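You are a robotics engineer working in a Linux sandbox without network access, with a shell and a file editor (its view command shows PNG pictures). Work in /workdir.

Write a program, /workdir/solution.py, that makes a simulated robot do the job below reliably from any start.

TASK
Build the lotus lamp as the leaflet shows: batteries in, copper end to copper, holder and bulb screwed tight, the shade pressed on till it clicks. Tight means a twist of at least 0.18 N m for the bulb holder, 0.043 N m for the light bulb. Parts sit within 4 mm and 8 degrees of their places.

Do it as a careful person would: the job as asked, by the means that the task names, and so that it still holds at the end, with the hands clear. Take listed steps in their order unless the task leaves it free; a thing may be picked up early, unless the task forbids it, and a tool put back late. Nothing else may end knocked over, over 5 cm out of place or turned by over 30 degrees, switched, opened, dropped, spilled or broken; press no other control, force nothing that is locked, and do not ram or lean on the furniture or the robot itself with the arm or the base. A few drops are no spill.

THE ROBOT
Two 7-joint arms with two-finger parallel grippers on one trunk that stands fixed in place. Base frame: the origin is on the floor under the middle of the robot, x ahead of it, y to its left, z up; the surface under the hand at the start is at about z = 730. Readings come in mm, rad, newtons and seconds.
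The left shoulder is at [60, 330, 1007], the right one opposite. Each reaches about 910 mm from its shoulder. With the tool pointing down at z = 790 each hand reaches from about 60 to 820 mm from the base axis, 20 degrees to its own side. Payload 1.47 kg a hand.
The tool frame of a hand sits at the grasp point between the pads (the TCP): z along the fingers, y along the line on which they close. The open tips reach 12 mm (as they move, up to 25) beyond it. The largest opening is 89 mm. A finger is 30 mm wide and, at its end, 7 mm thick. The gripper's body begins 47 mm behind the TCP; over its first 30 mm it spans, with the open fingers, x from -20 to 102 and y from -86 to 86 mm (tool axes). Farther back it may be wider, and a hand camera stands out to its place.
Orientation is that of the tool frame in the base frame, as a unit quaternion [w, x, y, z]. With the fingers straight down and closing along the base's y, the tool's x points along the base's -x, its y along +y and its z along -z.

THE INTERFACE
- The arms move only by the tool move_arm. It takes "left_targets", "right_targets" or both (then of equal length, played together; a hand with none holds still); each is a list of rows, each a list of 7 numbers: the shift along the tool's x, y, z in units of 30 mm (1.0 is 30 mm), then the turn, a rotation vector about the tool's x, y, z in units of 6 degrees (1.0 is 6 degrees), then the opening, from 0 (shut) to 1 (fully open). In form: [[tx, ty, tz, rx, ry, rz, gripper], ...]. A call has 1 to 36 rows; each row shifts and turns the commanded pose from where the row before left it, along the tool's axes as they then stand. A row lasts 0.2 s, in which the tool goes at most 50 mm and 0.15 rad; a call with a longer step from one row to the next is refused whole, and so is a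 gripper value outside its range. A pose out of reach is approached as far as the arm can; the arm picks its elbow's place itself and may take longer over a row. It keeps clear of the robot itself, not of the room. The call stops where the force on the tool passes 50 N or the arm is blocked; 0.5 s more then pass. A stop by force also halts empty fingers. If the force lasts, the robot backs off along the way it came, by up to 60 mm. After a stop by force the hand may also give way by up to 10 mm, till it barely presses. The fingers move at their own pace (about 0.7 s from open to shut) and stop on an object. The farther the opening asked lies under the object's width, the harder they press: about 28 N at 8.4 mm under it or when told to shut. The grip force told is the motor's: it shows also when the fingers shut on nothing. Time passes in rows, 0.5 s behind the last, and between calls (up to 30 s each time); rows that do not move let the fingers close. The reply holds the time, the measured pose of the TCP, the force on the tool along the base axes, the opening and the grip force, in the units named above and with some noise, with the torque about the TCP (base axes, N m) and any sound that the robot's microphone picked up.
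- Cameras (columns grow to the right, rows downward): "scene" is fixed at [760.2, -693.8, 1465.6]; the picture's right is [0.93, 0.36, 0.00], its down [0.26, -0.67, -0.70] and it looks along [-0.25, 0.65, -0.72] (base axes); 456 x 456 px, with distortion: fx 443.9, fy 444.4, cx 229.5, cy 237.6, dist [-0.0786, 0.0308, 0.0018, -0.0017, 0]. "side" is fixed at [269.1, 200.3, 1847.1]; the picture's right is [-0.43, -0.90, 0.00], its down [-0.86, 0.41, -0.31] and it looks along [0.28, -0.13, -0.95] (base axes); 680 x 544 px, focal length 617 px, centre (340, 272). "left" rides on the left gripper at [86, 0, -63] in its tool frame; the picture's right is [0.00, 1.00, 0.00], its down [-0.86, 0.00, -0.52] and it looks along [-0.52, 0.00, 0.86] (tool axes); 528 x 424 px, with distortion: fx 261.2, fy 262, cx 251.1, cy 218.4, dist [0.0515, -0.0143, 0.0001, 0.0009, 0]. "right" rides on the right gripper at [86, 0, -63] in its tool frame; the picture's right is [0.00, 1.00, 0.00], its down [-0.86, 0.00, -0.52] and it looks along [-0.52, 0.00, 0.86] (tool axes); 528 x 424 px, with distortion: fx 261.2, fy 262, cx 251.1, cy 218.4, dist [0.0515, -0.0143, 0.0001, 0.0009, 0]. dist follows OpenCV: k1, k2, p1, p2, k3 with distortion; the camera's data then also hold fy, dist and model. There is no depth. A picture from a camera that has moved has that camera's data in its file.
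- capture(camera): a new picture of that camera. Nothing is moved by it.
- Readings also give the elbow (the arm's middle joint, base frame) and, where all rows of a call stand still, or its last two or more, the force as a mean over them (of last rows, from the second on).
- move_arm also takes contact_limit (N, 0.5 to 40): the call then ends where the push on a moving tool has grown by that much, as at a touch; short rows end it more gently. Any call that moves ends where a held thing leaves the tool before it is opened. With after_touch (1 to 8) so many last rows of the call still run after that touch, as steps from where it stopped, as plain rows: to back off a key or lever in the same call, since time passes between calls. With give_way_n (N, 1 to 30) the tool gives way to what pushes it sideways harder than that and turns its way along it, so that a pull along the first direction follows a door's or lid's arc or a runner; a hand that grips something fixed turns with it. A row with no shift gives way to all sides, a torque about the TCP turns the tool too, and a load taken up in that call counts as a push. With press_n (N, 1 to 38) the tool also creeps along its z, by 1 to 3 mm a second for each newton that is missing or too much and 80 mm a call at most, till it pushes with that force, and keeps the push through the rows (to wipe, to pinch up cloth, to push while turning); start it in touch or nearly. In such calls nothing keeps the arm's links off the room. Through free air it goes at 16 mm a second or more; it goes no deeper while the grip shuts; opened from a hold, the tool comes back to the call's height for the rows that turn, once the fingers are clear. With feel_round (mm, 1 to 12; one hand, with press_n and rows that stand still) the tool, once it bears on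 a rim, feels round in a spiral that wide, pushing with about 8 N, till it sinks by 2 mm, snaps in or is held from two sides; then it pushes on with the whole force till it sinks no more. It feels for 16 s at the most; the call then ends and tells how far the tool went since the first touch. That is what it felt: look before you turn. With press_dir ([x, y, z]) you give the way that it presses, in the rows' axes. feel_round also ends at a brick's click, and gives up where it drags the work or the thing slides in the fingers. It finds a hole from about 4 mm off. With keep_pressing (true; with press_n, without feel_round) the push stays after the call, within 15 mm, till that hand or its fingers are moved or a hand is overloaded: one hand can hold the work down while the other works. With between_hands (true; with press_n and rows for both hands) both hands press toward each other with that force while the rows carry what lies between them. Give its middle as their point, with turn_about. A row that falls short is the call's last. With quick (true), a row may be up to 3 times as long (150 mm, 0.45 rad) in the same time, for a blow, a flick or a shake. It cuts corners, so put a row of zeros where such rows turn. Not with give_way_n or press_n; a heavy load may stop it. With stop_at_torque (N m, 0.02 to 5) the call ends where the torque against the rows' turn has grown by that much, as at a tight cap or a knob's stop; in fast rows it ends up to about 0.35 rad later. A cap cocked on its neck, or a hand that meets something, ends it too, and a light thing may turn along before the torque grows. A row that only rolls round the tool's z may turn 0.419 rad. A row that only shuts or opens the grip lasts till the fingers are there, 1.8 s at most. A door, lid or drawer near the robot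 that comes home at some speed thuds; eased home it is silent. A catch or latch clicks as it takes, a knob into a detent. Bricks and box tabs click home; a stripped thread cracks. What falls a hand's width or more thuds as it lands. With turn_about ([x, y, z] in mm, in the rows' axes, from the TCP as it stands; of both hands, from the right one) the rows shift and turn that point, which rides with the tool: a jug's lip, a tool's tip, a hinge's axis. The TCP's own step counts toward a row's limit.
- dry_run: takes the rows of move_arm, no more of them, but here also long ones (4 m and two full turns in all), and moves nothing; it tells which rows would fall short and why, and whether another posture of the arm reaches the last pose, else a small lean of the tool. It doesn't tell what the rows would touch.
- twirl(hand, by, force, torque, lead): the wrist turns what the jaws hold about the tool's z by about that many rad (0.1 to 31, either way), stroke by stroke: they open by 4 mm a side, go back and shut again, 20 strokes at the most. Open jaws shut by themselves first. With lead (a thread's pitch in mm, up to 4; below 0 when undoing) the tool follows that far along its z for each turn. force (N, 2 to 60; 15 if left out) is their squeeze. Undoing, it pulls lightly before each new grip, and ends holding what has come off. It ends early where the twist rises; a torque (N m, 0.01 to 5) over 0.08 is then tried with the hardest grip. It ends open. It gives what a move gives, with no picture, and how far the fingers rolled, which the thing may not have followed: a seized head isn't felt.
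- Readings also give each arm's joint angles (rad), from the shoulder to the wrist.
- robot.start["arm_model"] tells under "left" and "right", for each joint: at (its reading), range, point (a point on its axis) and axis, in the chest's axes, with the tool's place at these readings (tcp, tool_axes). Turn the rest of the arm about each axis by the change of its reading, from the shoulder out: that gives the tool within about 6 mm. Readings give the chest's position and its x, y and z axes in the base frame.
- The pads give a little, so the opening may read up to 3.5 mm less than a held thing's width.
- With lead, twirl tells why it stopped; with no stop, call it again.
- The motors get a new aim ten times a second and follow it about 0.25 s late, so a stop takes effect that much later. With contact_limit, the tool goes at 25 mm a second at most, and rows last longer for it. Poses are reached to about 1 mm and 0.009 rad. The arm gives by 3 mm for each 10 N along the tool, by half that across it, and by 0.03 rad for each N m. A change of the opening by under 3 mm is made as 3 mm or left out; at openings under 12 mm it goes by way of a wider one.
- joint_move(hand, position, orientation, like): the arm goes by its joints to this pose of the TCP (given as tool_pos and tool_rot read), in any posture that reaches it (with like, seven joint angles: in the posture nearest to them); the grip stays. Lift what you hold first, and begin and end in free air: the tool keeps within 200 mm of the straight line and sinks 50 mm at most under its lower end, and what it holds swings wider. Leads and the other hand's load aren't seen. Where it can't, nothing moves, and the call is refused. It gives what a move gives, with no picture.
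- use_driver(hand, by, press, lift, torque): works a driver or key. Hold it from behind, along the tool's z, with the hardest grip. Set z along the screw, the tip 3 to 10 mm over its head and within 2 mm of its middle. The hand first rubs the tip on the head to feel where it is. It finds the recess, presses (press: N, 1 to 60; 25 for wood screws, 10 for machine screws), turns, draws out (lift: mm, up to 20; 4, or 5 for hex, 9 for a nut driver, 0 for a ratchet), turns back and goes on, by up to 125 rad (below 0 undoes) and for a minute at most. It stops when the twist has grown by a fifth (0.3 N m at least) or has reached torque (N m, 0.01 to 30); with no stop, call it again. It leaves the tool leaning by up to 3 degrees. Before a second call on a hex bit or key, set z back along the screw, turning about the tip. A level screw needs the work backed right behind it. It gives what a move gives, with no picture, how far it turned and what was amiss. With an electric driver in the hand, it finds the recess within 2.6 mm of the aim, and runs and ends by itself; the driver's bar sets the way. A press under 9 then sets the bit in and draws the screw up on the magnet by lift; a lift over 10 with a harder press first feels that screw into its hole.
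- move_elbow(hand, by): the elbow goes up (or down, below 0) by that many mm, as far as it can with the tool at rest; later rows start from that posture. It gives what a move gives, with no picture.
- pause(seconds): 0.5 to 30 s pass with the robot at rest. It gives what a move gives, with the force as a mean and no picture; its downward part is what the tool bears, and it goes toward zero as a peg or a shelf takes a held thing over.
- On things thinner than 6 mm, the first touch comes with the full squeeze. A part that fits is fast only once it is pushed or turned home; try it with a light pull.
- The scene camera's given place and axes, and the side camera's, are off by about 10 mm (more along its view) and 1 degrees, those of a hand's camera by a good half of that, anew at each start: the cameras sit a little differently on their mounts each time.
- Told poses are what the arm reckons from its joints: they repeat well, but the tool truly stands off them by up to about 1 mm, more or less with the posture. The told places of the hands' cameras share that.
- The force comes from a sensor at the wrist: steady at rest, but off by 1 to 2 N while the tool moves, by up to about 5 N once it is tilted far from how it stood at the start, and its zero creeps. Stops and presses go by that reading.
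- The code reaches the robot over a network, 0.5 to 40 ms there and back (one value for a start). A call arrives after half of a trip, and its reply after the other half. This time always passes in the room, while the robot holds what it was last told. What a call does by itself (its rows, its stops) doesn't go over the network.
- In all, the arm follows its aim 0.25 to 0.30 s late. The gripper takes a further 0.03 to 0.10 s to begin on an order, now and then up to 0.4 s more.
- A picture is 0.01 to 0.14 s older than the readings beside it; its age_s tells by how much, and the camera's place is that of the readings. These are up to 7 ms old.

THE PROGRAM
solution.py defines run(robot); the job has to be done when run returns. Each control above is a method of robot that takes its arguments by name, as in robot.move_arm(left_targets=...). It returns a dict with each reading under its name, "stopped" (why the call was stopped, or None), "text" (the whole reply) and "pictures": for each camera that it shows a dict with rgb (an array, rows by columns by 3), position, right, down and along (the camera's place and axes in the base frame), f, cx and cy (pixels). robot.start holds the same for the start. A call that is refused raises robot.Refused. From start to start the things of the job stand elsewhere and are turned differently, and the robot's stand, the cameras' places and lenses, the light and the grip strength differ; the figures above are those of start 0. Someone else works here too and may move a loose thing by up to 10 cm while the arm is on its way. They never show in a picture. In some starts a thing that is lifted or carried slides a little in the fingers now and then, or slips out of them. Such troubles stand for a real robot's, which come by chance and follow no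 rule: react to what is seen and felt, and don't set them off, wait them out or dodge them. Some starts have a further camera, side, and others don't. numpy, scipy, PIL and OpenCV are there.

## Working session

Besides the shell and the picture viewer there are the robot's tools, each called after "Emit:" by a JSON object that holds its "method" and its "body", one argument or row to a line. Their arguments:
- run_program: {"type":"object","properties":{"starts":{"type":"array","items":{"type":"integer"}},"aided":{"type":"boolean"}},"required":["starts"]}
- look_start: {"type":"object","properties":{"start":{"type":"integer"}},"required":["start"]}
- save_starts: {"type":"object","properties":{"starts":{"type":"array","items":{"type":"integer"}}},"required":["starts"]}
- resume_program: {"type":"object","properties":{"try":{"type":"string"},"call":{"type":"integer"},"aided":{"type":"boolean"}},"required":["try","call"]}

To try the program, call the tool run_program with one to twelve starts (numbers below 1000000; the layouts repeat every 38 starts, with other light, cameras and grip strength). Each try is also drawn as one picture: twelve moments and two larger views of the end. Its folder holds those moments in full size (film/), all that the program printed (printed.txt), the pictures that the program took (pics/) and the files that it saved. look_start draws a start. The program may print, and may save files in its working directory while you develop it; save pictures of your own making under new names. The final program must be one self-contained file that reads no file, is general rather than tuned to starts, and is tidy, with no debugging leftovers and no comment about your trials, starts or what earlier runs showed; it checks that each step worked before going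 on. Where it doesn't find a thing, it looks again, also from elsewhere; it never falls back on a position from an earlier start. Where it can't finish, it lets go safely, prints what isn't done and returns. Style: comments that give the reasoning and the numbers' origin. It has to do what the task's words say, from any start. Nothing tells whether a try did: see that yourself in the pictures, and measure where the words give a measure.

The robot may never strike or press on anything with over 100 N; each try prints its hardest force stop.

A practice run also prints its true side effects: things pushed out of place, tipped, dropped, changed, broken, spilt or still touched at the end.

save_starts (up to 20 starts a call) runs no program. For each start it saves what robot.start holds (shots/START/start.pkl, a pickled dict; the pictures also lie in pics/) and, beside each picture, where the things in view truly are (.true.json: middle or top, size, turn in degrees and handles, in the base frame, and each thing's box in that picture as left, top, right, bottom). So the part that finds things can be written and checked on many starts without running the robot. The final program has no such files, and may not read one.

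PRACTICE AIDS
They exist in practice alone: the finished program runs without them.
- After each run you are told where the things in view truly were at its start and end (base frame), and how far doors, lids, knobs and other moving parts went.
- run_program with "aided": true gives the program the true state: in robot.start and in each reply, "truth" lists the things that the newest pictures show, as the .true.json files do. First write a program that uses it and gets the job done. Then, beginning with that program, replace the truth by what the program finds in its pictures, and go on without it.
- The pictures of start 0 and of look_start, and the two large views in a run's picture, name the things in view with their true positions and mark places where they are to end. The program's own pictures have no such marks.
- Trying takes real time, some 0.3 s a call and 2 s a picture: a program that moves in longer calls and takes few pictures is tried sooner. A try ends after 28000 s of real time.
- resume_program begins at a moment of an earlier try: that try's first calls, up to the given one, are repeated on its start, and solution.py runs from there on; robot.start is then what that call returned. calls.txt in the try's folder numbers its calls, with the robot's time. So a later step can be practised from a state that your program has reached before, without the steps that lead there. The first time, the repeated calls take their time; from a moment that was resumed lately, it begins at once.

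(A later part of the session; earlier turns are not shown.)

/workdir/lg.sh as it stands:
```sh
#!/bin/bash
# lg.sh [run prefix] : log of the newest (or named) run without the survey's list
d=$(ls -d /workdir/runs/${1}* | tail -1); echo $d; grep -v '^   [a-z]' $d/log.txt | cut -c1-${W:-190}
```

Emit:
{"method": "run_program", "body": {
  "starts": [139,141,137,151,122,120,121,124,125,126,128,129]
}}

```text
start 139: the program ran to its end; ended at 821 s after 533 calls; force stops 0; side effects: none; picture: runs/035_start139/film.png
truly, at the start (base frame, mm): lamp foot middle [553.0, 87.0, 844.0], turned -94.0 degrees; battery middle [440.0, -69.0, 743.0], turned -90.0 degrees; battery middle [440.0, -134.0, 743.0], turned -90.0 degrees; foot cover middle [672.0, -311.0, 756.0], turned 32.0 degrees; stem sleeve middle [491.0, -89.0, 744.0], turned -111.0 degrees; leaf pair middle [718.0, -111.0, 742.0], turned -146.0 degrees; stem sleeve middle [373.0, -106.0, 738.0], turned 95.0 degrees; leaf pair middle [600.0, -120.0, 743.0], turned -90.0 degrees; stem sleeve middle [375.0, -210.0, 738.0], turned -94.0 degrees; calyx middle [511.0, 363.0, 743.0], turned -93.0 degrees; large petal tier middle [666.0, 426.0, 752.0], turned 10.0 degrees; spacer middle [432.0, 380.0, 740.0], turned -93.0 degrees; medium petal tier middle [703.0, 244.0, 757.0], turned -19.0 degrees; spacer middle [447.0, 294.0, 740.0], turned 123.0 degrees; small petal tier middle [445.0, 544.0, 758.0], turned 23.0 degrees; stamen crown middle [512.0, 243.0, 741.0], turned 43.0 degrees
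truly, at the end (base frame, mm): lamp foot middle [437.0, 89.0, 844.0], turned -37.0 degrees; battery middle [416.0, 104.0, 751.0], turned 143.0 degrees; battery middle [457.0, 73.0, 751.0], turned -37.0 degrees; foot cover middle [437.0, 89.0, 764.0], turned 82.0 degrees; stem sleeve middle [437.0, 89.0, 792.0], turned -34.0 degrees; leaf pair middle [725.0, -118.0, 737.0], turned -116.0 degrees; stem sleeve middle [437.0, 89.0, 820.0], turned -90.0 degrees; leaf pair middle [437.0, 89.0, 807.0], turned 23.0 degrees; stem sleeve middle [375.0, -210.0, 738.0], turned -94.0 degrees; calyx middle [511.0, 363.0, 743.0], turned -93.0 degrees; large petal tier middle [666.0, 426.0, 752.0], turned 10.0 degrees; spacer middle [432.0, 380.0, 740.0], turned -93.0 degrees; medium petal tier middle [703.0, 244.0, 757.0], turned -19.0 degrees; spacer middle [447.0, 294.0, 740.0], turned 123.0 degrees; small petal tier middle [445.0, 544.0, 758.0], turned 23.0 degrees; stamen crown middle [512.0, 243.0, 741.0], turned 43.0 degrees
At the leaf pair at 98 mm: the fingers did not close on the leaf pair.
At the leaf pair at 98 mm: the fingers met something beside the leaf pair.
At the leaf pair at 98 mm: the fingers met something beside the leaf pair.
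At the leaf pair at 98 mm: the fingers met something beside the leaf pair.
At the leaf pair at 98 mm: the fingers met something beside the leaf pair.
Not done: the leaf pair at 98 mm, the stem sleeve at 110 mm, the calyx at 126 mm, the large petal tier at 140 mm, the spacer at 156 mm, the medium petal tier at 165 mm, the spacer at 181 mm, the small petal tier at 190 mm, the stamen crown at 206 mm, the bulb holder at 216 mm, tightening the bulb holder, the light bulb at 236 mm, tightening the light bulb, the shade at 236 mm, pressing the shade home.

start 141: the program ran to its end; ended at 1478 s after 874 calls; force stops 0; side effects: none; picture: runs/035_start141/film.png
truly, at the start (base frame, mm): lamp foot middle [629.0, 103.0, 844.0], turned -122.0 degrees; battery middle [566.0, -80.0, 743.0], turned -94.0 degrees; battery middle [561.0, -144.0, 743.0], turned -94.0 degrees; foot cover middle [819.0, -261.0, 756.0], turned -13.0 degrees; stem sleeve middle [667.0, -158.0, 744.0], turned -130.0 degrees; leaf pair middle [820.0, -98.0, 743.0], turned -119.0 degrees; stem sleeve middle [610.0, -27.0, 738.0], turned 178.0 degrees; leaf pair middle [721.0, -143.0, 743.0], turned -94.0 degrees; stem sleeve middle [476.0, -55.0, 738.0], turned 104.0 degrees; calyx middle [590.0, 359.0, 743.0], turned -87.0 degrees; large petal tier middle [814.0, 470.0, 747.0], turned -176.0 degrees; spacer middle [510.0, 339.0, 740.0], turned -171.0 degrees; medium petal tier middle [788.0, 314.0, 757.0], turned -77.0 degrees; spacer middle [695.0, 246.0, 740.0], turned 2.0 degrees; small petal tier middle [554.0, 532.0, 758.0], turned -101.0 degrees; stamen crown middle [678.0, 327.0, 741.0], turned 5.0 degrees
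truly, at the end (base frame, mm): lamp foot middle [533.0, 30.0, 844.0], turned 147.0 degrees; battery middle [553.0, 16.0, 751.0], turned -33.0 degrees; battery middle [512.0, 43.0, 751.0], turned 147.0 degrees; foot cover middle [533.0, 30.0, 764.0], turned 116.0 degrees; stem sleeve middle [533.0, 30.0, 848.0], turned -81.0 degrees; leaf pair middle [533.0, 30.0, 835.0], turned -62.0 degrees; stem sleeve middle [533.0, 30.0, 792.0], turned -142.0 degrees; leaf pair middle [533.0, 30.0, 807.0], turned -154.0 degrees; stem sleeve middle [533.0, 30.0, 820.0], turned 118.0 degrees; calyx middle [529.0, 30.0, 863.0], turned -177.0 degrees; large petal tier middle [533.0, 30.0, 885.0], turned 87.0 degrees; spacer middle [533.0, 30.0, 915.0], turned 96.0 degrees; medium petal tier middle [533.0, 30.0, 915.0], turned 179.0 degrees; spacer middle [533.0, 30.0, 890.0], turned -66.0 degrees; small petal tier middle [533.0, 30.0, 942.0], turned 146.0 degrees; stamen crown middle [533.0, 30.0, 941.0], turned -89.0 degrees
At the first battery: the lamp has been moved.
At the leaf pair at 70 mm: the fingers did not close on the leaf pair.
At the leaf pair at 98 mm: the leaf pair is not where it was seen.
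The lamp is built.

start 137: the program ran to its end; ended at 1427 s after 885 calls; force stops 0; side effects: none; picture: runs/035_start137/film.png
truly, at the start (base frame, mm): lamp foot middle [584.0, 175.0, 844.0], turned -47.0 degrees; battery middle [503.0, 29.0, 743.0], turned -89.0 degrees; battery middle [504.0, -36.0, 743.0], turned -89.0 degrees; foot cover middle [682.0, -257.0, 756.0], turned -176.0 degrees; stem sleeve middle [686.0, -128.0, 744.0], turned -10.0 degrees; leaf pair middle [769.0, -62.0, 743.0], turned -50.0 degrees; stem sleeve middle [565.0, -248.0, 744.0], turned -131.0 degrees; leaf pair middle [663.0, -20.0, 743.0], turned -89.0 degrees; stem sleeve middle [558.0, -62.0, 744.0], turned -55.0 degrees; calyx middle [552.0, 455.0, 743.0], turned -93.0 degrees; large petal tier middle [737.0, 544.0, 752.0], turned -68.0 degrees; spacer middle [599.0, 601.0, 740.0], turned -133.0 degrees; medium petal tier middle [649.0, 335.0, 757.0], turned 178.0 degrees; spacer middle [588.0, 656.0, 739.0], turned 158.0 degrees; small petal tier middle [500.0, 627.0, 758.0], turned -172.0 degrees; stamen crown middle [430.0, 333.0, 739.0], turned 125.0 degrees
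truly, at the end (base frame, mm): lamp foot middle [485.0, 145.0, 844.0], turned -22.0 degrees; battery middle [462.0, 156.0, 751.0], turned 158.0 degrees; battery middle [507.0, 136.0, 751.0], turned -22.0 degrees; foot cover middle [485.0, 145.0, 764.0], turned -118.0 degrees; stem sleeve middle [485.0, 146.0, 820.0], turned 77.0 degrees; leaf pair middle [485.0, 146.0, 835.0], turned -53.0 degrees; stem sleeve middle [485.0, 146.0, 848.0], turned -62.0 degrees; leaf pair middle [485.0, 146.0, 807.0], turned -142.0 degrees; stem sleeve middle [485.0, 146.0, 792.0], turned 128.0 degrees; calyx middle [482.0, 147.0, 863.0], turned 157.0 degrees; large petal tier middle [485.0, 146.0, 885.0], turned 157.0 degrees; spacer middle [484.0, 146.0, 890.0], turned 115.0 degrees; medium petal tier middle [485.0, 146.0, 915.0], turned 67.0 degrees; spacer middle [485.0, 146.0, 915.0], turned -17.0 degrees; small petal tier middle [485.0, 146.0, 942.0], turned 98.0 degrees; stamen crown middle [485.0, 146.0, 941.0], turned 29.0 degrees
At the first battery: the left hand did not arrive (stopped in row 9 (left hand): the held thing left the tool; the commanded pose is now the measured one).
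At the stem sleeve at 110 mm: the right hand did not arrive (stopped in row 6 (right hand): the held thing left the tool; the commanded pose is now the measured one).
At the light bulb at 236 mm: there is no way to grip the light bulb.
At the light bulb at 236 mm: the light bulb is not where it was seen.
At the light bulb at 236 mm: the light bulb is not where it was seen.
At the light bulb at 236 mm: the light bulb is not where it was seen.

start 151: the program ran to its end; ended at 1348 s after 777 calls; force stops 0; side effects: none; picture: runs/035_start151/film.png
truly, at the start (base frame, mm): lamp foot middle [626.0, 19.0, 844.0], turned -82.0 degrees; battery middle [490.0, -169.0, 743.0], turned -90.0 degrees; battery middle [490.0, -234.0, 743.0], turned -90.0 degrees; foot cover middle [719.0, -353.0, 756.0], turned -7.0 degrees; stem sleeve middle [458.0, -370.0, 744.0], turned -35.0 degrees; leaf pair middle [768.0, -156.0, 741.0], turned 101.0 degrees; stem sleeve middle [429.0, -143.0, 738.0], turned -41.0 degrees; leaf pair middle [647.0, -189.0, 743.0], turned 95.0 degrees; stem sleeve middle [426.0, -185.0, 738.0], turned -140.0 degrees; calyx middle [599.0, 256.0, 743.0], turned 2.0 degrees; large petal tier middle [673.0, 428.0, 752.0], turned 84.0 degrees; spacer middle [467.0, 287.0, 740.0], turned -40.0 degrees; medium petal tier middle [758.0, 222.0, 757.0], turned 103.0 degrees; spacer middle [491.0, 116.0, 739.0], turned 119.0 degrees; small petal tier middle [496.0, 434.0, 758.0], turned 4.0 degrees; stamen crown middle [616.0, 164.0, 741.0], turned -75.0 degrees
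truly, at the end (base frame, mm): lamp foot middle [497.0, -25.0, 844.0], turned -150.0 degrees; battery middle [519.0, -13.0, 751.0], turned 30.0 degrees; battery middle [476.0, -37.0, 751.0], turned -150.0 degrees; foot cover middle [498.0, -26.0, 764.0], turned 42.0 degrees; stem sleeve middle [497.0, -25.0, 848.0], turned 71.0 degrees; leaf pair middle [497.0, -25.0, 835.0], turned 179.0 degrees; stem sleeve middle [497.0, -25.0, 792.0], turned 73.0 degrees; leaf pair middle [497.0, -25.0, 807.0], turned -91.0 degrees; stem sleeve middle [497.0, -25.0, 820.0], turned -75.0 degrees; calyx middle [496.0, -28.0, 863.0], turned -113.0 degrees; large petal tier middle [497.0, -25.0, 885.0], turned -36.0 degrees; spacer middle [497.0, -26.0, 915.0], turned -117.0 degrees; medium petal tier middle [497.0, -26.0, 915.0], turned 0.0 degrees; spacer middle [497.0, -26.0, 890.0], turned 99.0 degrees; small petal tier middle [497.0, -26.0, 942.0], turned -94.0 degrees; stamen crown middle [497.0, -26.0, 941.0], turned -180.0 degrees
At the spacer at 181 mm: the left hand did not arrive (stopped in row 3 (left hand): the held thing left the tool; the commanded pose is now the measured one).
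At the light bulb at 236 mm: the right hand did not arrive (stopped in row 3 (right hand): the held thing left the tool; the commanded pose is now the measured one).
The lamp is built.

start 122: the program ran to its end; ended at 1840 s after 1051 calls; force stops 1, the hardest at 50 N; side effects: lotus shade is still touched; picture: runs/035_start122/film.png
truly, at the start (base frame, mm): lamp foot middle [520.0, 156.0, 844.0], turned 56.0 degrees; battery middle [440.0, -19.0, 743.0], turned -90.0 degrees; battery middle [440.0, -84.0, 743.0], turned -90.0 degrees; foot cover middle [668.0, -320.0, 754.0], turned -56.0 degrees; stem sleeve middle [521.0, -196.0, 744.0], turned 165.0 degrees; leaf pair middle [693.0, -41.0, 743.0], turned -81.0 degrees; stem sleeve middle [382.0, 17.0, 741.0], turned -116.0 degrees; leaf pair middle [559.0, 3.0, 743.0], turned -26.0 degrees; stem sleeve middle [438.0, -123.0, 744.0], turned -125.0 degrees; calyx middle [484.0, 392.0, 743.0], turned -81.0 degrees; large petal tier middle [623.0, 567.0, 752.0], turned -133.0 degrees; spacer middle [560.0, 426.0, 740.0], turned 129.0 degrees; medium petal tier middle [724.0, 335.0, 753.0], turned -80.0 degrees; spacer middle [604.0, 287.0, 738.0], turned -29.0 degrees; small petal tier middle [424.0, 574.0, 758.0], turned -31.0 degrees; stamen crown middle [383.0, 468.0, 741.0], turned -9.0 degrees
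truly, at the end (base frame, mm): lamp foot middle [437.0, 87.0, 844.0], turned -37.0 degrees; battery middle [458.0, 72.0, 751.0], turned -37.0 degrees; battery middle [418.0, 102.0, 751.0], turned 143.0 degrees; foot cover middle [438.0, 87.0, 764.0], turned -3.0 degrees; stem sleeve middle [437.0, 87.0, 848.0], turned -112.0 degrees; leaf pair middle [437.0, 87.0, 835.0], turned -67.0 degrees; stem sleeve middle [438.0, 87.0, 792.0], turned -116.0 degrees; leaf pair middle [438.0, 86.0, 807.0], turned -160.0 degrees; stem sleeve middle [437.0, 87.0, 820.0], turned -24.0 degrees; calyx middle [434.0, 87.0, 863.0], turned 178.0 degrees; large petal tier middle [437.0, 87.0, 885.0], turned 85.0 degrees; spacer middle [437.0, 86.0, 915.0], turned 28.0 degrees; medium petal tier middle [437.0, 87.0, 915.0], turned 174.0 degrees; spacer middle [437.0, 87.0, 890.0], turned -25.0 degrees; small petal tier middle [437.0, 87.0, 942.0], turned -163.0 degrees; stamen crown middle [437.0, 87.0, 941.0], turned -118.0 degrees
At the leaf pair at 70 mm: the fingers met something beside the leaf pair.
At the leaf pair at 70 mm: the fingers did not close on the leaf pair.
At the leaf pair at 70 mm: the leaf pair has moved.
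At the light bulb at 236 mm: the light bulb has moved.
At the shade at 236 mm: the shade does not go onto the lamp.
At the shade at 236 mm: the hand cannot reach the lamp with the shade.

start 120: the program ran to its end; ended at 1199 s after 670 calls; force stops 1, the hardest at 50 N; side effects: none; picture: runs/035_start120/film.png
truly, at the start (base frame, mm): lamp foot middle [635.0, 95.0, 844.0], turned -89.0 degrees; battery middle [490.0, -69.0, 743.0], turned -90.0 degrees; battery middle [490.0, -134.0, 743.0], turned -90.0 degrees; foot cover middle [771.0, -292.0, 755.0], turned 126.0 degrees; stem sleeve middle [488.0, -10.0, 738.0], turned 14.0 degrees; leaf pair middle [770.0, -28.0, 740.0], turned 115.0 degrees; stem sleeve middle [426.0, -303.0, 738.0], turned 106.0 degrees; leaf pair middle [651.0, -62.0, 743.0], turned 81.0 degrees; stem sleeve middle [635.0, -262.0, 744.0], turned 27.0 degrees; calyx middle [553.0, 394.0, 743.0], turned -86.0 degrees; large petal tier middle [702.0, 495.0, 752.0], turned 119.0 degrees; spacer middle [488.0, 414.0, 740.0], turned 101.0 degrees; medium petal tier middle [761.0, 303.0, 757.0], turned -75.0 degrees; spacer middle [548.0, 222.0, 734.0], turned 115.0 degrees; small petal tier middle [532.0, 493.0, 758.0], turned 169.0 degrees; stamen crown middle [461.0, 258.0, 741.0], turned -159.0 degrees
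truly, at the end (base frame, mm): lamp foot middle [483.0, 106.0, 844.0], turned -34.0 degrees; battery middle [464.0, 121.0, 751.0], turned 146.0 degrees; battery middle [504.0, 92.0, 751.0], turned -34.0 degrees; foot cover middle [483.0, 106.0, 764.0], turned 142.0 degrees; stem sleeve middle [483.0, 106.0, 792.0], turned -153.0 degrees; leaf pair middle [483.0, 106.0, 835.0], turned 114.0 degrees; stem sleeve middle [483.0, 107.0, 848.0], turned -149.0 degrees; leaf pair middle [483.0, 106.0, 807.0], turned 24.0 degrees; stem sleeve middle [483.0, 106.0, 820.0], turned -139.0 degrees; calyx middle [481.0, 109.0, 863.0], turned 141.0 degrees; large petal tier middle [483.0, 107.0, 885.0], turned 25.0 degrees; spacer middle [483.0, 107.0, 915.0], turned 15.0 degrees; medium petal tier middle [483.0, 107.0, 915.0], turned 171.0 degrees; spacer middle [483.0, 107.0, 890.0], turned 39.0 degrees; small petal tier middle [483.0, 107.0, 942.0], turned 20.0 degrees; stamen crown middle [483.0, 107.0, 941.0], turned 98.0 degrees
The lamp is built.

start 121: the program ran to its end; ended at 752 s after 492 calls; force stops 0; side effects: none; picture: runs/035_start121/film.png
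truly, at the start (base frame, mm): lamp foot middle [713.0, 57.0, 844.0], turned -80.0 degrees; battery middle [499.0, -134.0, 743.0], turned -91.0 degrees; battery middle [498.0, -199.0, 743.0], turned -91.0 degrees; foot cover middle [767.0, -388.0, 755.0], turned -106.0 degrees; stem sleeve middle [453.0, -397.0, 744.0], turned -46.0 degrees; leaf pair middle [743.0, -90.0, 741.0], turned -11.0 degrees; stem sleeve middle [427.0, -74.0, 738.0], turned 23.0 degrees; leaf pair middle [615.0, -202.0, 743.0], turned 176.0 degrees; stem sleeve middle [599.0, -118.0, 744.0], turned 126.0 degrees; calyx middle [549.0, 323.0, 743.0], turned 177.0 degrees; large petal tier middle [752.0, 464.0, 752.0], turned 66.0 degrees; spacer middle [484.0, 372.0, 740.0], turned 167.0 degrees; medium petal tier middle [739.0, 232.0, 757.0], turned 164.0 degrees; spacer middle [437.0, 377.0, 734.0], turned 175.0 degrees; small petal tier middle [538.0, 472.0, 758.0], turned 24.0 degrees; stamen crown middle [512.0, 231.0, 741.0], turned -166.0 degrees
truly, at the end (base frame, mm): lamp foot middle [492.0, 26.0, 844.0], turned -29.0 degrees; battery middle [470.0, 39.0, 751.0], turned 151.0 degrees; battery middle [513.0, 13.0, 751.0], turned -29.0 degrees; foot cover middle [492.0, 26.0, 764.0], turned -76.0 degrees; stem sleeve middle [453.0, -397.0, 744.0], turned -46.0 degrees; leaf pair middle [743.0, -90.0, 741.0], turned -11.0 degrees; stem sleeve middle [492.0, 26.0, 792.0], turned 130.0 degrees; leaf pair middle [618.0, -204.0, 743.0], turned 174.0 degrees; stem sleeve middle [599.0, -118.0, 744.0], turned 126.0 degrees; calyx middle [549.0, 323.0, 743.0], turned 177.0 degrees; large petal tier middle [752.0, 464.0, 752.0], turned 66.0 degrees; spacer middle [484.0, 372.0,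 740.0], turned 167.0 degrees; medium petal tier middle [739.0, 232.0, 757.0], turned 164.0 degrees; spacer middle [437.0, 377.0, 734.0], turned 175.0 degrees; small petal tier middle [538.0, 472.0, 758.0], turned 24.0 degrees; stamen crown middle [512.0, 231.0, 741.0], turned -166.0 degrees
At the leaf pair at 70 mm: the fingers met something beside the leaf pair.
At the leaf pair at 70 mm: the fingers met something beside the leaf pair.
At the leaf pair at 70 mm: the fingers met something beside the leaf pair.
At the leaf pair at 70 mm: the fingers met something beside the leaf pair.
At the leaf pair at 70 mm: the fingers met something beside the leaf pair.
Not done: the leaf pair at 70 mm, the stem sleeve at 82 mm, the leaf pair at 98 mm, the stem sleeve at 110 mm, the calyx at 126 mm, the large petal tier at 140 mm, the spacer at 156 mm, the medium petal tier at 165 mm, the spacer at 181 mm, the small petal tier at 190 mm, the stamen crown at 206 mm, the bulb holder at 216 mm, tightening the bulb holder, the light bulb at 236 mm, tightening the light bulb, the shade at 236 mm, pressing the shade home.

start 124: the program ran to its end; ended at 1417 s after 868 calls; force stops 1, the hardest at 50 N; side effects: lotus shade on the floor; picture: runs/035_start124/film.png
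truly, at the start (base frame, mm): lamp foot middle [669.0, 198.0, 844.0], turned -98.0 degrees; battery middle [497.0, 13.0, 743.0], turned -84.0 degrees; battery middle [504.0, -52.0, 743.0], turned -84.0 degrees; foot cover middle [723.0, -215.0, 756.0], turned -180.0 degrees; stem sleeve middle [428.0, -146.0, 738.0], turned -52.0 degrees; leaf pair middle [750.0, -32.0, 743.0], turned -58.0 degrees; stem sleeve middle [575.0, -181.0, 744.0], turned -144.0 degrees; leaf pair middle [641.0, 29.0, 743.0], turned 102.0 degrees; stem sleeve middle [616.0, -255.0, 744.0], turned -72.0 degrees; calyx middle [527.0, 484.0, 743.0], turned 155.0 degrees; large petal tier middle [711.0, 593.0, 752.0], turned -8.0 degrees; spacer middle [458.0, 501.0, 740.0], turned -93.0 degrees; medium petal tier middle [742.0, 417.0, 757.0], turned -139.0 degrees; spacer middle [574.0, 407.0, 740.0], turned -39.0 degrees; small petal tier middle [460.0, 639.0, 758.0], turned -11.0 degrees; stamen crown middle [481.0, 356.0, 741.0], turned -138.0 degrees
truly, at the end (base frame, mm): lamp foot middle [484.0, 132.0, 844.0], turned -20.0 degrees; battery middle [460.0, 141.0, 751.0], turned 160.0 degrees; battery middle [508.0, 123.0, 751.0], turned -19.0 degrees; foot cover middle [484.0, 131.0, 764.0], turned -140.0 degrees; stem sleeve middle [485.0, 132.0, 792.0], turned 8.0 degrees; leaf pair middle [485.0, 132.0, 835.0], turned -50.0 degrees; stem sleeve middle [485.0, 132.0, 820.0], turned -60.0 degrees; leaf pair middle [485.0, 132.0, 807.0], turned 41.0 degrees; stem sleeve middle [485.0, 132.0, 848.0], turned 29.0 degrees; calyx middle [484.0, 135.0, 863.0], turned 85.0 degrees; large petal tier middle [484.0, 132.0, 885.0], turned -138.0 degrees; spacer middle [484.0, 131.0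, 915.0], turned 165.0 degrees; medium petal tier middle [484.0, 132.0, 915.0], turned 127.0 degrees; spacer middle [484.0, 131.0, 890.0], turned -132.0 degrees; small petal tier middle [484.0, 131.0, 942.0], turned -142.0 degrees; stamen crown middle [484.0, 131.0, 941.0], turned 141.0 degrees
At the shade at 236 mm: the right hand did not arrive (stopped in row 24 (right hand): the held thing left the tool; the commanded pose is now the measured one).
At the shade at 236 mm: the shade is not where it was seen.
At the shade at 236 mm: the shade is not where it was seen.
At the shade at 236 mm: the shade is not where it was seen.
At the shade at 236 mm: the shade is not where it was seen.
Not done: the shade at 236 mm, pressing the shade home.

start 125: the program ran to its end; ended at 1265 s after 743 calls; force stops 0; side effects: none; picture: runs/035_start125/film.png
truly, at the start (base frame, mm): lamp foot middle [573.0, -28.0, 844.0], turned 87.0 degrees; battery middle [490.0, -169.0, 743.0], turned -90.0 degrees; battery middle [490.0, -234.0, 743.0], turned -90.0 degrees; foot cover middle [690.0, -395.0, 756.0], turned -90.0 degrees; stem sleeve middle [602.0, -375.0, 744.0], turned 130.0 degrees; leaf pair middle [725.0, -220.0, 743.0], turned -90.0 degrees; stem sleeve middle [679.0, -221.0, 744.0], turned -135.0 degrees; leaf pair middle [592.0, -302.0, 743.0], turned 178.0 degrees; stem sleeve middle [772.0, -379.0, 738.0], turned -146.0 degrees; calyx middle [620.0, 437.0, 743.0], turned 29.0 degrees; large petal tier middle [772.0, 376.0, 752.0], turned -178.0 degrees; spacer middle [641.0, 306.0, 740.0], turned 130.0 degrees; medium petal tier middle [737.0, 149.0, 757.0], turned 22.0 degrees; spacer middle [432.0, 166.0, 734.0], turned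 -109.0 degrees; small petal tier middle [500.0, 422.0, 758.0], turned -109.0 degrees; stamen crown middle [579.0, 164.0, 741.0], turned -25.0 degrees
truly, at the end (base frame, mm): lamp foot middle [488.0, 59.0, 844.0], turned 146.0 degrees; battery middle [468.0, 73.0, 751.0], turned 146.0 degrees; battery middle [509.0, 46.0, 751.0], turned -34.0 degrees; foot cover middle [489.0, 59.0, 764.0], turned -34.0 degrees; stem sleeve middle [489.0, 59.0, 820.0], turned -34.0 degrees; leaf pair middle [489.0, 59.0, 807.0], turned -154.0 degrees; stem sleeve middle [488.0, 59.0, 792.0], turned 75.0 degrees; leaf pair middle [489.0, 59.0, 835.0], turned -64.0 degrees; stem sleeve middle [489.0, 59.0, 848.0], turned -58.0 degrees; calyx middle [490.0, 56.0, 863.0], turned -69.0 degrees; large petal tier middle [488.0, 59.0, 885.0], turned 89.0 degrees; spacer middle [489.0, 59.0, 915.0], turned 37.0 degrees; medium petal tier middle [489.0, 59.0, 915.0], turned -63.0 degrees; spacer middle [488.0, 59.0, 890.0], turned 151.0 degrees; small petal tier middle [489.0, 59.0, 942.0], turned 148.0 degrees; stamen crown middle [489.0, 59.0, 941.0], turned -70.0 degrees
At the stem sleeve at 110 mm: the right hand did not arrive (stopped in row 11 (right hand): the held thing left the tool; the commanded pose is now the measured one).
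The lamp is built.

start 126: the program ran to its end; ended at 1190 s after 705 calls; force stops 0; side effects: none; picture: runs/035_start126/film.png
truly, at the start (base frame, mm): lamp foot middle [585.0, 196.0, 844.0], turned -130.0 degrees; battery middle [440.0, 31.0, 743.0], turned -90.0 degrees; battery middle [440.0, -34.0, 743.0], turned -90.0 degrees; foot cover middle [608.0, -248.0, 756.0], turned -9.0 degrees; stem sleeve middle [376.0, 67.0, 738.0], turned -92.0 degrees; leaf pair middle [721.0, -55.0, 741.0], turned 50.0 degrees; stem sleeve middle [490.0, -104.0, 744.0], turned -11.0 degrees; leaf pair middle [600.0, -20.0, 743.0], turned -90.0 degrees; stem sleeve middle [647.0, 51.0, 744.0], turned 148.0 degrees; calyx middle [501.0, 463.0, 743.0], turned -80.0 degrees; large petal tier middle [611.0, 637.0, 752.0], turned -169.0 degrees; spacer middle [467.0, 543.0, 740.0], turned 94.0 degrees; medium petal tier middle [650.0, 426.0, 757.0], turned -80.0 degrees; spacer middle [540.0, 338.0, 740.0], turned -134.0 degrees; small petal tier middle [426.0, 619.0, 758.0], turned 108.0 degrees; stamen crown middle [413.0, 362.0, 741.0], turned 50.0 degrees
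truly, at the end (base frame, mm): lamp foot middle [428.0, 135.0, 844.0], turned 153.0 degrees; battery middle [450.0, 123.0, 751.0], turned -27.0 degrees; battery middle [405.0, 148.0, 751.0], turned 153.0 degrees; foot cover middle [428.0, 135.0, 764.0], turned -176.0 degrees; stem sleeve middle [428.0, 136.0, 792.0], turned 162.0 degrees; leaf pair middle [428.0, 136.0, 835.0], turned 122.0 degrees; stem sleeve middle [428.0, 135.0, 848.0], turned 56.0 degrees; leaf pair middle [428.0, 135.0, 807.0], turned -147.0 degrees; stem sleeve middle [428.0, 136.0, 820.0], turned 88.0 degrees; calyx middle [425.0, 135.0, 863.0], turned -173.0 degrees; large petal tier middle [428.0, 136.0, 885.0], turned 94.0 degrees; spacer middle [428.0, 135.0, 915.0], turned -64.0 degrees; medium petal tier middle [428.0, 135.0, 915.0], turned -177.0 degrees; spacer middle [428.0, 135.0, 890.0], turned 138.0 degrees; small petal tier middle [428.0, 136.0, 942.0], turned -28.0 degrees; stamen crown middle [428.0, 136.0, 941.0], turned -49.0 degrees
The lamp is built.

start 128: the program ran to its end; ended at 1467 s after 886 calls; force stops 0; side effects: none; picture: runs/035_start128/film.png
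truly, at the start (base frame, mm): lamp foot middle [707.0, 79.0, 844.0], turned -79.0 degrees; battery middle [490.0, -69.0, 743.0], turned -90.0 degrees; battery middle [490.0, -134.0, 743.0], turned -90.0 degrees; foot cover middle [756.0, -323.0, 755.0], turned -26.0 degrees; stem sleeve middle [743.0, -192.0, 744.0], turned -168.0 degrees; leaf pair middle [769.0, -123.0, 742.0], turned 8.0 degrees; stem sleeve middle [515.0, -439.0, 738.0], turned -57.0 degrees; leaf pair middle [650.0, -120.0, 743.0], turned -90.0 degrees; stem sleeve middle [462.0, -277.0, 744.0], turned -152.0 degrees; calyx middle [549.0, 327.0, 743.0], turned -104.0 degrees; large petal tier middle [683.0, 457.0, 752.0], turned -91.0 degrees; spacer middle [480.0, 407.0, 740.0], turned -12.0 degrees; medium petal tier middle [758.0, 264.0, 757.0], turned -150.0 degrees; spacer middle [620.0, 320.0, 740.0], turned 131.0 degrees; small petal tier middle [547.0, 543.0, 758.0], turned 68.0 degrees; stamen crown middle [462.0, 270.0, 741.0], turned 124.0 degrees
truly, at the end (base frame, mm): lamp foot middle [483.0, 142.0, 844.0], turned -32.0 degrees; battery middle [462.0, 156.0, 751.0], turned 148.0 degrees; battery middle [505.0, 129.0, 751.0], turned -32.0 degrees; foot cover middle [483.0, 142.0, 764.0], turned 2.0 degrees; stem sleeve middle [483.0, 142.0, 820.0], turned -152.0 degrees; leaf pair middle [483.0, 142.0, 835.0], turned 116.0 degrees; stem sleeve middle [483.0, 142.0, 848.0], turned 22.0 degrees; leaf pair middle [483.0, 142.0, 807.0], turned -152.0 degrees; stem sleeve middle [483.0, 142.0, 792.0], turned -24.0 degrees; calyx middle [480.0, 144.0, 863.0], turned 147.0 degrees; large petal tier middle [483.0, 142.0, 885.0], turned 147.0 degrees; spacer middle [483.0, 142.0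, 915.0], turned -122.0 degrees; medium petal tier middle [483.0, 142.0, 915.0], turned 116.0 degrees; spacer middle [483.0, 142.0, 890.0], turned 26.0 degrees; small petal tier middle [483.0, 142.0, 942.0], turned -29.0 degrees; stamen crown middle [483.0, 142.0, 941.0], turned 61.0 degrees
At the second battery: the battery does not lie flat in its cradle.
At the leaf pair at 70 mm: the hand cannot reach the lamp with the leaf pair.
At the leaf pair at 70 mm: the hand cannot reach the lamp with the leaf pair.
The lamp is built.

start 129: the program ran to its end; ended at 1221 s after 718 calls; force stops 0; side effects: none; picture: runs/035_start129/film.png
truly, at the start (base frame, mm): lamp foot middle [568.0, 51.0, 844.0], turned -169.0 degrees; battery middle [442.0, -129.0, 743.0], turned -88.0 degrees; battery middle [445.0, -194.0, 743.0], turned -88.0 degrees; foot cover middle [674.0, -391.0, 756.0], turned -54.0 degrees; stem sleeve middle [432.0, -305.0, 744.0], turned 77.0 degrees; leaf pair middle [707.0, -183.0, 743.0], turned 108.0 degrees; stem sleeve middle [559.0, -404.0, 744.0], turned -61.0 degrees; leaf pair middle [604.0, -173.0, 743.0], turned -88.0 degrees; stem sleeve middle [381.0, -303.0, 738.0], turned -113.0 degrees; calyx middle [513.0, 334.0, 743.0], turned -85.0 degrees; large petal tier middle [652.0, 479.0, 752.0], turned 121.0 degrees; spacer middle [533.0, 420.0, 740.0], turned 123.0 degrees; medium petal tier middle [710.0, 267.0, 757.0], turned -105.0 degrees; spacer middle [397.0, 345.0, 734.0], turned 11.0 degrees; small petal tier middle [459.0, 463.0, 758.0], turned -85.0 degrees; stamen crown middle [464.0, 188.0, 739.0], turned -28.0 degrees
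truly, at the end (base frame, mm): lamp foot middle [494.0, 21.0, 844.0], turned 142.0 degrees; battery middle [513.0, 6.0, 751.0], turned -38.0 degrees; battery middle [474.0, 37.0, 751.0], turned 142.0 degrees; foot cover middle [494.0, 21.0, 764.0], turned 167.0 degrees; stem sleeve middle [494.0, 20.0, 792.0], turned 157.0 degrees; leaf pair middle [494.0, 20.0, 835.0], turned -71.0 degrees; stem sleeve middle [494.0, 21.0, 848.0], turned 16.0 degrees; leaf pair middle [494.0, 20.0, 807.0], turned 22.0 degrees; stem sleeve middle [494.0, 21.0, 820.0], turned -63.0 degrees; calyx middle [491.0, 22.0, 863.0], turned 179.0 degrees; large petal tier middle [494.0, 21.0, 885.0], turned 23.0 degrees; spacer middle [494.0, 20.0, 915.0], turned 35.0 degrees; medium petal tier middle [494.0, 20.0, 915.0], turned 170.0 degrees; spacer middle [494.0, 20.0, 890.0], turned -73.0 degrees; small petal tier middle [494.0, 20.0, 942.0], turned 146.0 degrees; stamen crown middle [494.0, 20.0, 941.0], turned 169.0 degrees
At the calyx at 126 mm: the calyx has moved.
The lamp is built.
```

```bash
cd /workdir; W=170 ./lg.sh 035_start139 | sed -n '/leaf pair at 98/,$p' | head -70
```

```text
== the leaf pair at 98 mm at 414 s, call 261, real 577
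    inspect 0.91 [ 718.12 -109.71  739.38] [ 0.23 -0.03  0.97] [ 0.14 -0.62 -1.13]
    other arm 50.91005862755568 89.95320070690522
    cost 50.9
    grasp right [ 718.66 -103.66  767.34] [ 0.23 -0.47 -0.85] 114 in part [-1.09  8.85 33.19] [ 0.08 -0.64 -0.77]
    last look 0.7 [-1.15 -0.64 -0.22]
    touched 4.9
    then 4.6 [-0.1 -0.9  1.3]
    gap 0.0 23.0 [-0.4 -1.   0. ]
!! TROUBLE the fingers did not close on the leaf pair ['put_on:1653', 'bring:1661', 'fetch:1341', 'grip:1376']
== the leaf pair at 98 mm at 438 s, call 275, real 603
    lamp 0.72 [438.44  89.25 729.99] 53.3 [ 1.46 -1.7 ]
  stand [438.44  89.25 729.99] 53 -> [438.44  89.25 730.  ] 53
    lamp 0.67 [437.32  90.7  729.99] 52.9 [-1.11  1.46]
    skew [ 0.05 -0.32 -1.5 ]
    inspect 0.89 [ 728.21 -118.44  735.21] [ 0.05 -0.03  1.  ] [ 0.19 -1.73  0.13]
    other arm 45.45844538047049 None
    cost 45.5
    grasp right [ 723.35 -114.12  761.64] [ 0.45 -0.39 -0.8 ] 122 in part [ 0.    7.96 32.04] [-0.   -0.64 -0.77]
    last look 0.7 [-0.96 -0.53 -0.8 ]
    touched 7.8
    then 7.2 [ 0.  -0.8  1.8]
!! TROUBLE the fingers met something beside the leaf pair ['put_on:1653', 'bring:1661', 'fetch:1341', 'grip:1372']
== the leaf pair at 98 mm at 531 s, call 339, real 694
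    lamp 0.72 [438.17  89.34 729.99] 53.5 [ 0.85 -1.37]
  stand [438.17  89.34 729.99] 53 -> [438.17  89.34 730.  ] 53
    lamp 0.68 [437.22  90.18 729.99] 53.2 [-0.96  0.85]
    skew [-0.13  0.55 -1.58]
    inspect 0.91 [ 729.51 -119.02  734.74] [ 0.03 -0.03  1.  ] [ 0.03 -1.5   2.05]
    other arm 45.60127500099365 None
    cost 45.6
    grasp right [ 724.21 -114.58  761.08] [ 0.47 -0.39 -0.79] 122 in part [ 0.    7.96 32.04] [ 0.   -0.64 -0.77]
    last look 0.8 [-0.99 -0.71 -0.65]
    touched 8.0
    then 6.9 [ 0.5 -0.4  1.8]
!! TROUBLE the fingers met something beside the leaf pair ['put_on:1653', 'bring:1661', 'fetch:1341', 'grip:1372']
== the leaf pair at 98 mm at 622 s, call 402, real 783
    lamp 0.73 [438.22  89.29 729.98] 53.4 [ 1.   -0.89]
  stand [438.22  89.29 729.98] 53 -> [438.22  89.29 730.  ] 53
    lamp 0.69 [436.98  90.72 729.98] 53.1 [-1.24  1.43]
    skew [ 0.28 -0.45 -1.63]
    inspect 0.9 [ 727.21 -118.23  734.83] [ 0.05 -0.03  1.  ] [ 0.25 -0.95 -4.09]
    other arm 46.27865084759807 None
    cost 46.3
    grasp right [ 722.01 -114.37  761.27] [ 0.48 -0.35 -0.8 ] 126 in part [ 0.    7.96 32.04] [-0.   -0.64 -0.77]
    last look 0.76 [-1.23 -1.21 -0.57]
    touched 7.5
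    then 6.4 [ 0.7 -0.6  3.5]
!! TROUBLE the fingers met something beside the leaf pair ['put_on:1653', 'bring:1661', 'fetch:1341', 'grip:1372']
== the leaf pair at 98 mm at 718 s, call 465, real 885
    lamp 0.72 [438.2   89.34 729.98] 53.5 [ 1.22 -1.38]
  stand [438.2   89.34 729.98] 53 -> [438.2   89.34 730.  ] 53
    lamp 0.69 [437.2   90.62 729.98] 53.1 [-0.99  1.28]
    skew [ 0.16  0.02 -1.49]
    inspect 0.9 [ 726.16 -117.34  734.61] [ 0.04 -0.02  1.  ] [-0.06 -0.88 -2.87]
    other arm 47.6604664935204 None
    cost 47.7
    grasp right [ 720.22 -114.22  761.  ] [ 0.54 -0.28 -0.8 ] 134 in part [ 0.    7.96 32.04] [-0.   -0.64 -0.77]
    last look 0.78 [-0.61 -0.63 -0.5 ]
    touched 6.9
    then 6.9 [ 0.  -0.8  2.2]
!! TROUBLE the fingers met something beside the leaf pair ['put_on:1653', 'bring:1661', 'fetch:1341', 'grip:1372']
end 821 s, call 533, real 975
```

```bash
cd /workdir && W=170 ./lg.sh 035_start121 | sed -n '/leaf pair at 70/,$p' | head -50; grep -h HEARD runs/035*/log.txt | cut -c1-220
```

```text
== the leaf pair at 70 mm at 333 s, call 206, real 478
    inspect 0.95 [ 615.16 -200.92  740.87] [-0.   -0.01  1.  ] [ 0.13 -0.71 -0.29]
    other arm 39.82308867434051 109.80690393699285
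    cost 39.8
    grasp right [ 615.77 -193.38  767.02] [-0.05 -0.63 -0.78] 72 in part [ 0.   -7.96 32.04] [ 0.    0.64 -0.77]
    last look 0.9 [-0.02 -0.21  0.58]
    touched 7.2
    then 6.3 [0.3 0.  1.4]
!! TROUBLE the fingers met something beside the leaf pair ['put_on:1653', 'bring:1661', 'fetch:1341', 'grip:1372']
== the leaf pair at 70 mm at 353 s, call 219, real 500
    lamp 0.75 [484.95  65.97 730.  ] 60.1 [ 0.54 -0.68]
  stand [484.95  65.97 730.  ] 60 -> [492.  26. 730.] 60
    lamp 0.75 [485.17  65.64 730.  ] 60.1 [ 0.21 -0.33]
    grasp left [485.07  65.66 961.78] [ 0. -0. -1.] 2 5
    lamp 0.73 [485.38  65.21 730.  ] 60.1 [ 0.21 -0.43]
    gap 7.7
    lifted [ -0.2  -0.7 -14. ] [485.1  66.1 975.5]
    lamp 0.75 [491.8   26.21 730.  ] 60.1 [-0.2   0.21]
    skew [ 0.38  0.21 -1.76]
    inspect 0.95 [ 615.85 -200.99  741.22] [-0.   -0.02  1.  ] [ 0.1  -1.42 -0.11]
    other arm 39.76162510386214 None
    cost 39.8
    grasp right [ 616.58 -193.61  767.42] [-0.06 -0.62 -0.78] 71 in part [ 0.   -7.96 32.04] [ 0.    0.64 -0.77]
    last look 0.9 [-1.13  0.22 -0.25]
    touched 7.9
    then 7.6 [ 0.3 -0.1  0.6]
!! TROUBLE the fingers met something beside the leaf pair ['put_on:1653', 'bring:1661', 'fetch:1341', 'grip:1372']
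== the leaf pair at 70 mm at 465 s, call 298, real 620
    lamp 0.77 [492.28  25.91 730.  ] 60.1 [ 0.47 -0.3 ]
  stand [492.28  25.91 730.  ] 60 -> [492.28  25.91 730.  ] 60
    lamp 0.76 [491.9   26.05 730.  ] 60.1 [-0.37  0.14]
    skew [ 0.2   0.91 -1.2 ]
    inspect 0.95 [ 615.68 -201.8   740.93] [ 0.   -0.02  1.  ] [-0.51 -1.29 -1.26]
    other arm 39.77052887524983 None
    cost 39.8
    grasp right [ 616.56 -194.36  767.11] [-0.07 -0.63 -0.78] 70 in part [ 0.   -7.96 32.04] [ 0.    0.64 -0.77]
    last look 0.89 [ 0.14 -0.18  0.48]
    touched 5.9
    then 5.5 [0.  0.  1.2]
!! TROUBLE the fingers met something beside the leaf pair ['put_on:1653', 'bring:1661', 'fetch:1341', 'grip:1372']
== the leaf pair at 70 mm at 556 s, call 361, real 713
    lamp 0.76 [492.31  26.31 730.  ] 60.1 [0.4  0.26]
  stand [492.31  26.31 730.  ] 60 -> [492.31  26.31 730.  ] 60
    lamp 0.74 [492.19  25.95 730.  ] 60.1 [-0.11 -0.35]
    skew [ 0.11  0.5  -1.52]
    inspect 0.91 [ 616.16 -202.5   740.58] [ 0.   -0.01  1.  ] [-0.63 -1.39 -0.34]
    other arm 39.81216808588394 None
    cost 39.8
    grasp right [ 616.98 -194.95  766.73] [-0.06 -0.63 -0.77] 71 in part [-0.   -7.96 32.04] [ 0.    0.64 -0.77]
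    last look 0.9 [ 0.17 -0.32  0.81]
    HEARD stops so far: 1, the hardest at 50 N | stopped in row 1 (left hand): the force on the tool passed its limit at 50 N (the readings are from after the stop); the commanded pose is now the measured one [-0.1 -0.1 
    HEARD heard: snap | stops so far: 1, the hardest at 50 N [-1.1 -1.5 21.5] [ 484.1  106.6 1048.5]
    HEARD stops so far: 1, the hardest at 50 N | stopped in row 3 (right hand): the held thing left the tool; the commanded pose is now the measured one [0.5 1.3 0.3] [ 484.2  105.3 1050.6]
    HEARD stops so far: 1, the hardest at 50 N | stopped in row 1 (left hand): the force on the tool passed its limit at 50 N (the readings are from after the stop); the commanded pose is now the measured one [ 0.6 -3.  
    HEARD stops so far: 1, the hardest at 50 N | stopped in row 1 (left hand): the force on the tool passed its limit at 50 N (the readings are from after the stop); the commanded pose is now the measured one [-0.2 -2.2 
    HEARD heard: thud | stops so far: 1, the hardest at 50 N | stopped in row 24 (right hand): the held thing left the tool; the commanded pose is now the measured one [-0.8 -2.  -1.1] [ 542.2 -103.9  974.3]
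    HEARD heard: thud, thud | stops so far: 1, the hardest at 50 N [-0.1 -0.2  0.5] [ 484.   349.4 1090.9]
    HEARD heard: thud | stopped in row 11 (right hand): the held thing left the tool; the commanded pose is now the measured one [ 0.5 -0.5 -0.2] [ 587.2 -130.7  963.2]
    HEARD heard: snap [-3.1 -4.3 25.6] [ 489.2   60.3 1049.6]
    HEARD heard: snap [-3.6 -2.9 29. ] [ 429.5  137.4 1049.6]
    HEARD heard: snap [-2.9 -3.1 32.5] [ 483.9  143.1 1050.3]
    HEARD stopped in row 3 (right hand): the held thing left the tool; the commanded pose is now the measured one [-0.1  0.3  0.3] [ 483.4  142.  1051.5]
    HEARD heard: snap [-5.4 -3.4 28.7] [ 495.2   21.  1049. ]
    HEARD stopped in row 3 (right hand): the held thing left the tool; the commanded pose is now the measured one [-0.1  0.7  0.7] [ 494.5   19.8 1050.9]
    HEARD stopped in row 9 (left hand): the held thing left the tool; the commanded pose is now the measured one [-0.1 -0.2  0. ] [531.2 160.6 983. ]
    HEARD heard: thud | stopped in row 6 (right hand): the held thing left the tool; the commanded pose is now the measured one [0.3 0.  0.1] [ 547.2 -103.6  921.4]
    HEARD heard: snap [-5.5 -4.2 32.2] [ 533.2   30.6 1049.6]
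    HEARD stopped in row 3 (right hand): the held thing left the tool; the commanded pose is now the measured one [0.  0.  0.5] [ 532.6   29.6 1051.1]
    HEARD stopped in row 3 (left hand): the held thing left the tool; the commanded pose is now the measured one [-0.5 -1.  -0.7] [462.9 289.8 832.6]
    HEARD stopped in row 3 (right hand): the held thing left the tool; the commanded pose is now the measured one [ 0.8 -0.1 -0.2] [ 499.2 -494.5  785.2]
    HEARD heard: snap [-2.6 -3.8 17.2] [ 497.6  -25.5 1048.9]
    HEARD stopped in row 3 (right hand): the held thing left the tool; the commanded pose is now the measured one [0.  0.1 0.6] [ 496.9  -27.1 1051. ]
```

```bash
cd /workdir && for s in 120 122 124; do echo "--- $s"; grep -B6 -A4 "passed its limit" runs/035_start$s/log.txt | cut -c1-260; done
```

```text
--- 120
    lamp 0.86 [486.28 114.45 730.  ] 60.6 [ 0.37 -0.08]
    in hand 0.85 [0.41 0.1  0.17] [-0.22 -0.01  0.01] 14.0
    ACCEPTED
    lamp 0.84 [485.93 114.4  730.  ] 60.7 [-0.35 -0.06]
    slid False 0.9366324276598751 [-1.8 -2.1  2.2]
    lowered 0.8 [-0.1 -0.2  2.6] roll -15
    HEARD stops so far: 1, the hardest at 50 N | stopped in row 1 (left hand): the force on the tool passed its limit at 50 N (the readings are from after the stop); the commanded pose is now the measured one [-0.1 -0.1  1.6] [464.  140.1 775.5]
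    lamp 0.84 [485.93 114.96 730.  ] 60.4 [0.   0.57]
    SEAT battery 0.83 [ 0.72 -0.41 -0.47] [-0.03  0.    1.  ]
== the second battery at 158 s, call 96, real 261
    lamp 0.83 [486.51 114.87 730.  ] 60.6 [ 0.58 -0.09]
--- 122
    lamp 0.82 [434.92  85.15 730.  ] -127.0 [-1.13 -1.21]
    in hand 0.8 [ 0.27 -0.15  0.64] [ 0.53  0.62 -0.28] 13.6
    ACCEPTED
    lamp 0.84 [435.12  85.74 730.  ] -126.8 [0.21 0.58]
    slid False 0.8149139450596232 [ 1.   2.1 -0.2]
    lowered 0.2 [-0.6  1.1  3.2] roll -15
    HEARD stops so far: 1, the hardest at 50 N | stopped in row 1 (left hand): the force on the tool passed its limit at 50 N (the readings are from after the stop); the commanded pose is now the measured one [ 0.6 -3.   1.6] [454.   55.2 775.7]
    lamp 0.79 [435.73  86.12 730.  ] -126.9 [0.61 0.39]
    SEAT battery 0.82 [0.51 0.1  0.56] [-0.03 -0.01  1.  ]
== the second battery at 160 s, call 96, real 271
    lamp 0.78 [435.99  86.44 730.  ] -126.9 [0.26 0.31]
--- 124
    lamp 0.84 [483.32 134.22 730.  ] 64.2 [-0.56 -0.53]
    in hand 0.8 [ 0.88 -0.02  0.16] [ 0.27  1.76 -0.24] 13.6
    ACCEPTED
    lamp 0.8 [483.77 133.61 730.  ] 64.2 [ 0.45 -0.61]
    slid False 0.7920580404843823 [0.8 2.9 0.3]
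    lowered 0.9 [-1.1  0.5  2.6] roll -20
    HEARD stops so far: 1, the hardest at 50 N | stopped in row 1 (left hand): the force on the tool passed its limit at 50 N (the readings are from after the stop); the commanded pose is now the measured one [-0.2 -2.2  2.2] [512.1 112.2 775.8]
    lamp 0.77 [483.93 134.24 730.  ] 63.8 [0.15 0.63]
    SEAT battery 0.84 [-0.76 -0.33  0.37] [ 0.   -0.01  1.  ]
== the foot cover at 14 mm at 213 s, call 136, real 329
    lamp 0.77 [483.71 133.91 730.  ] 64.4 [-0.22 -0.33]
```

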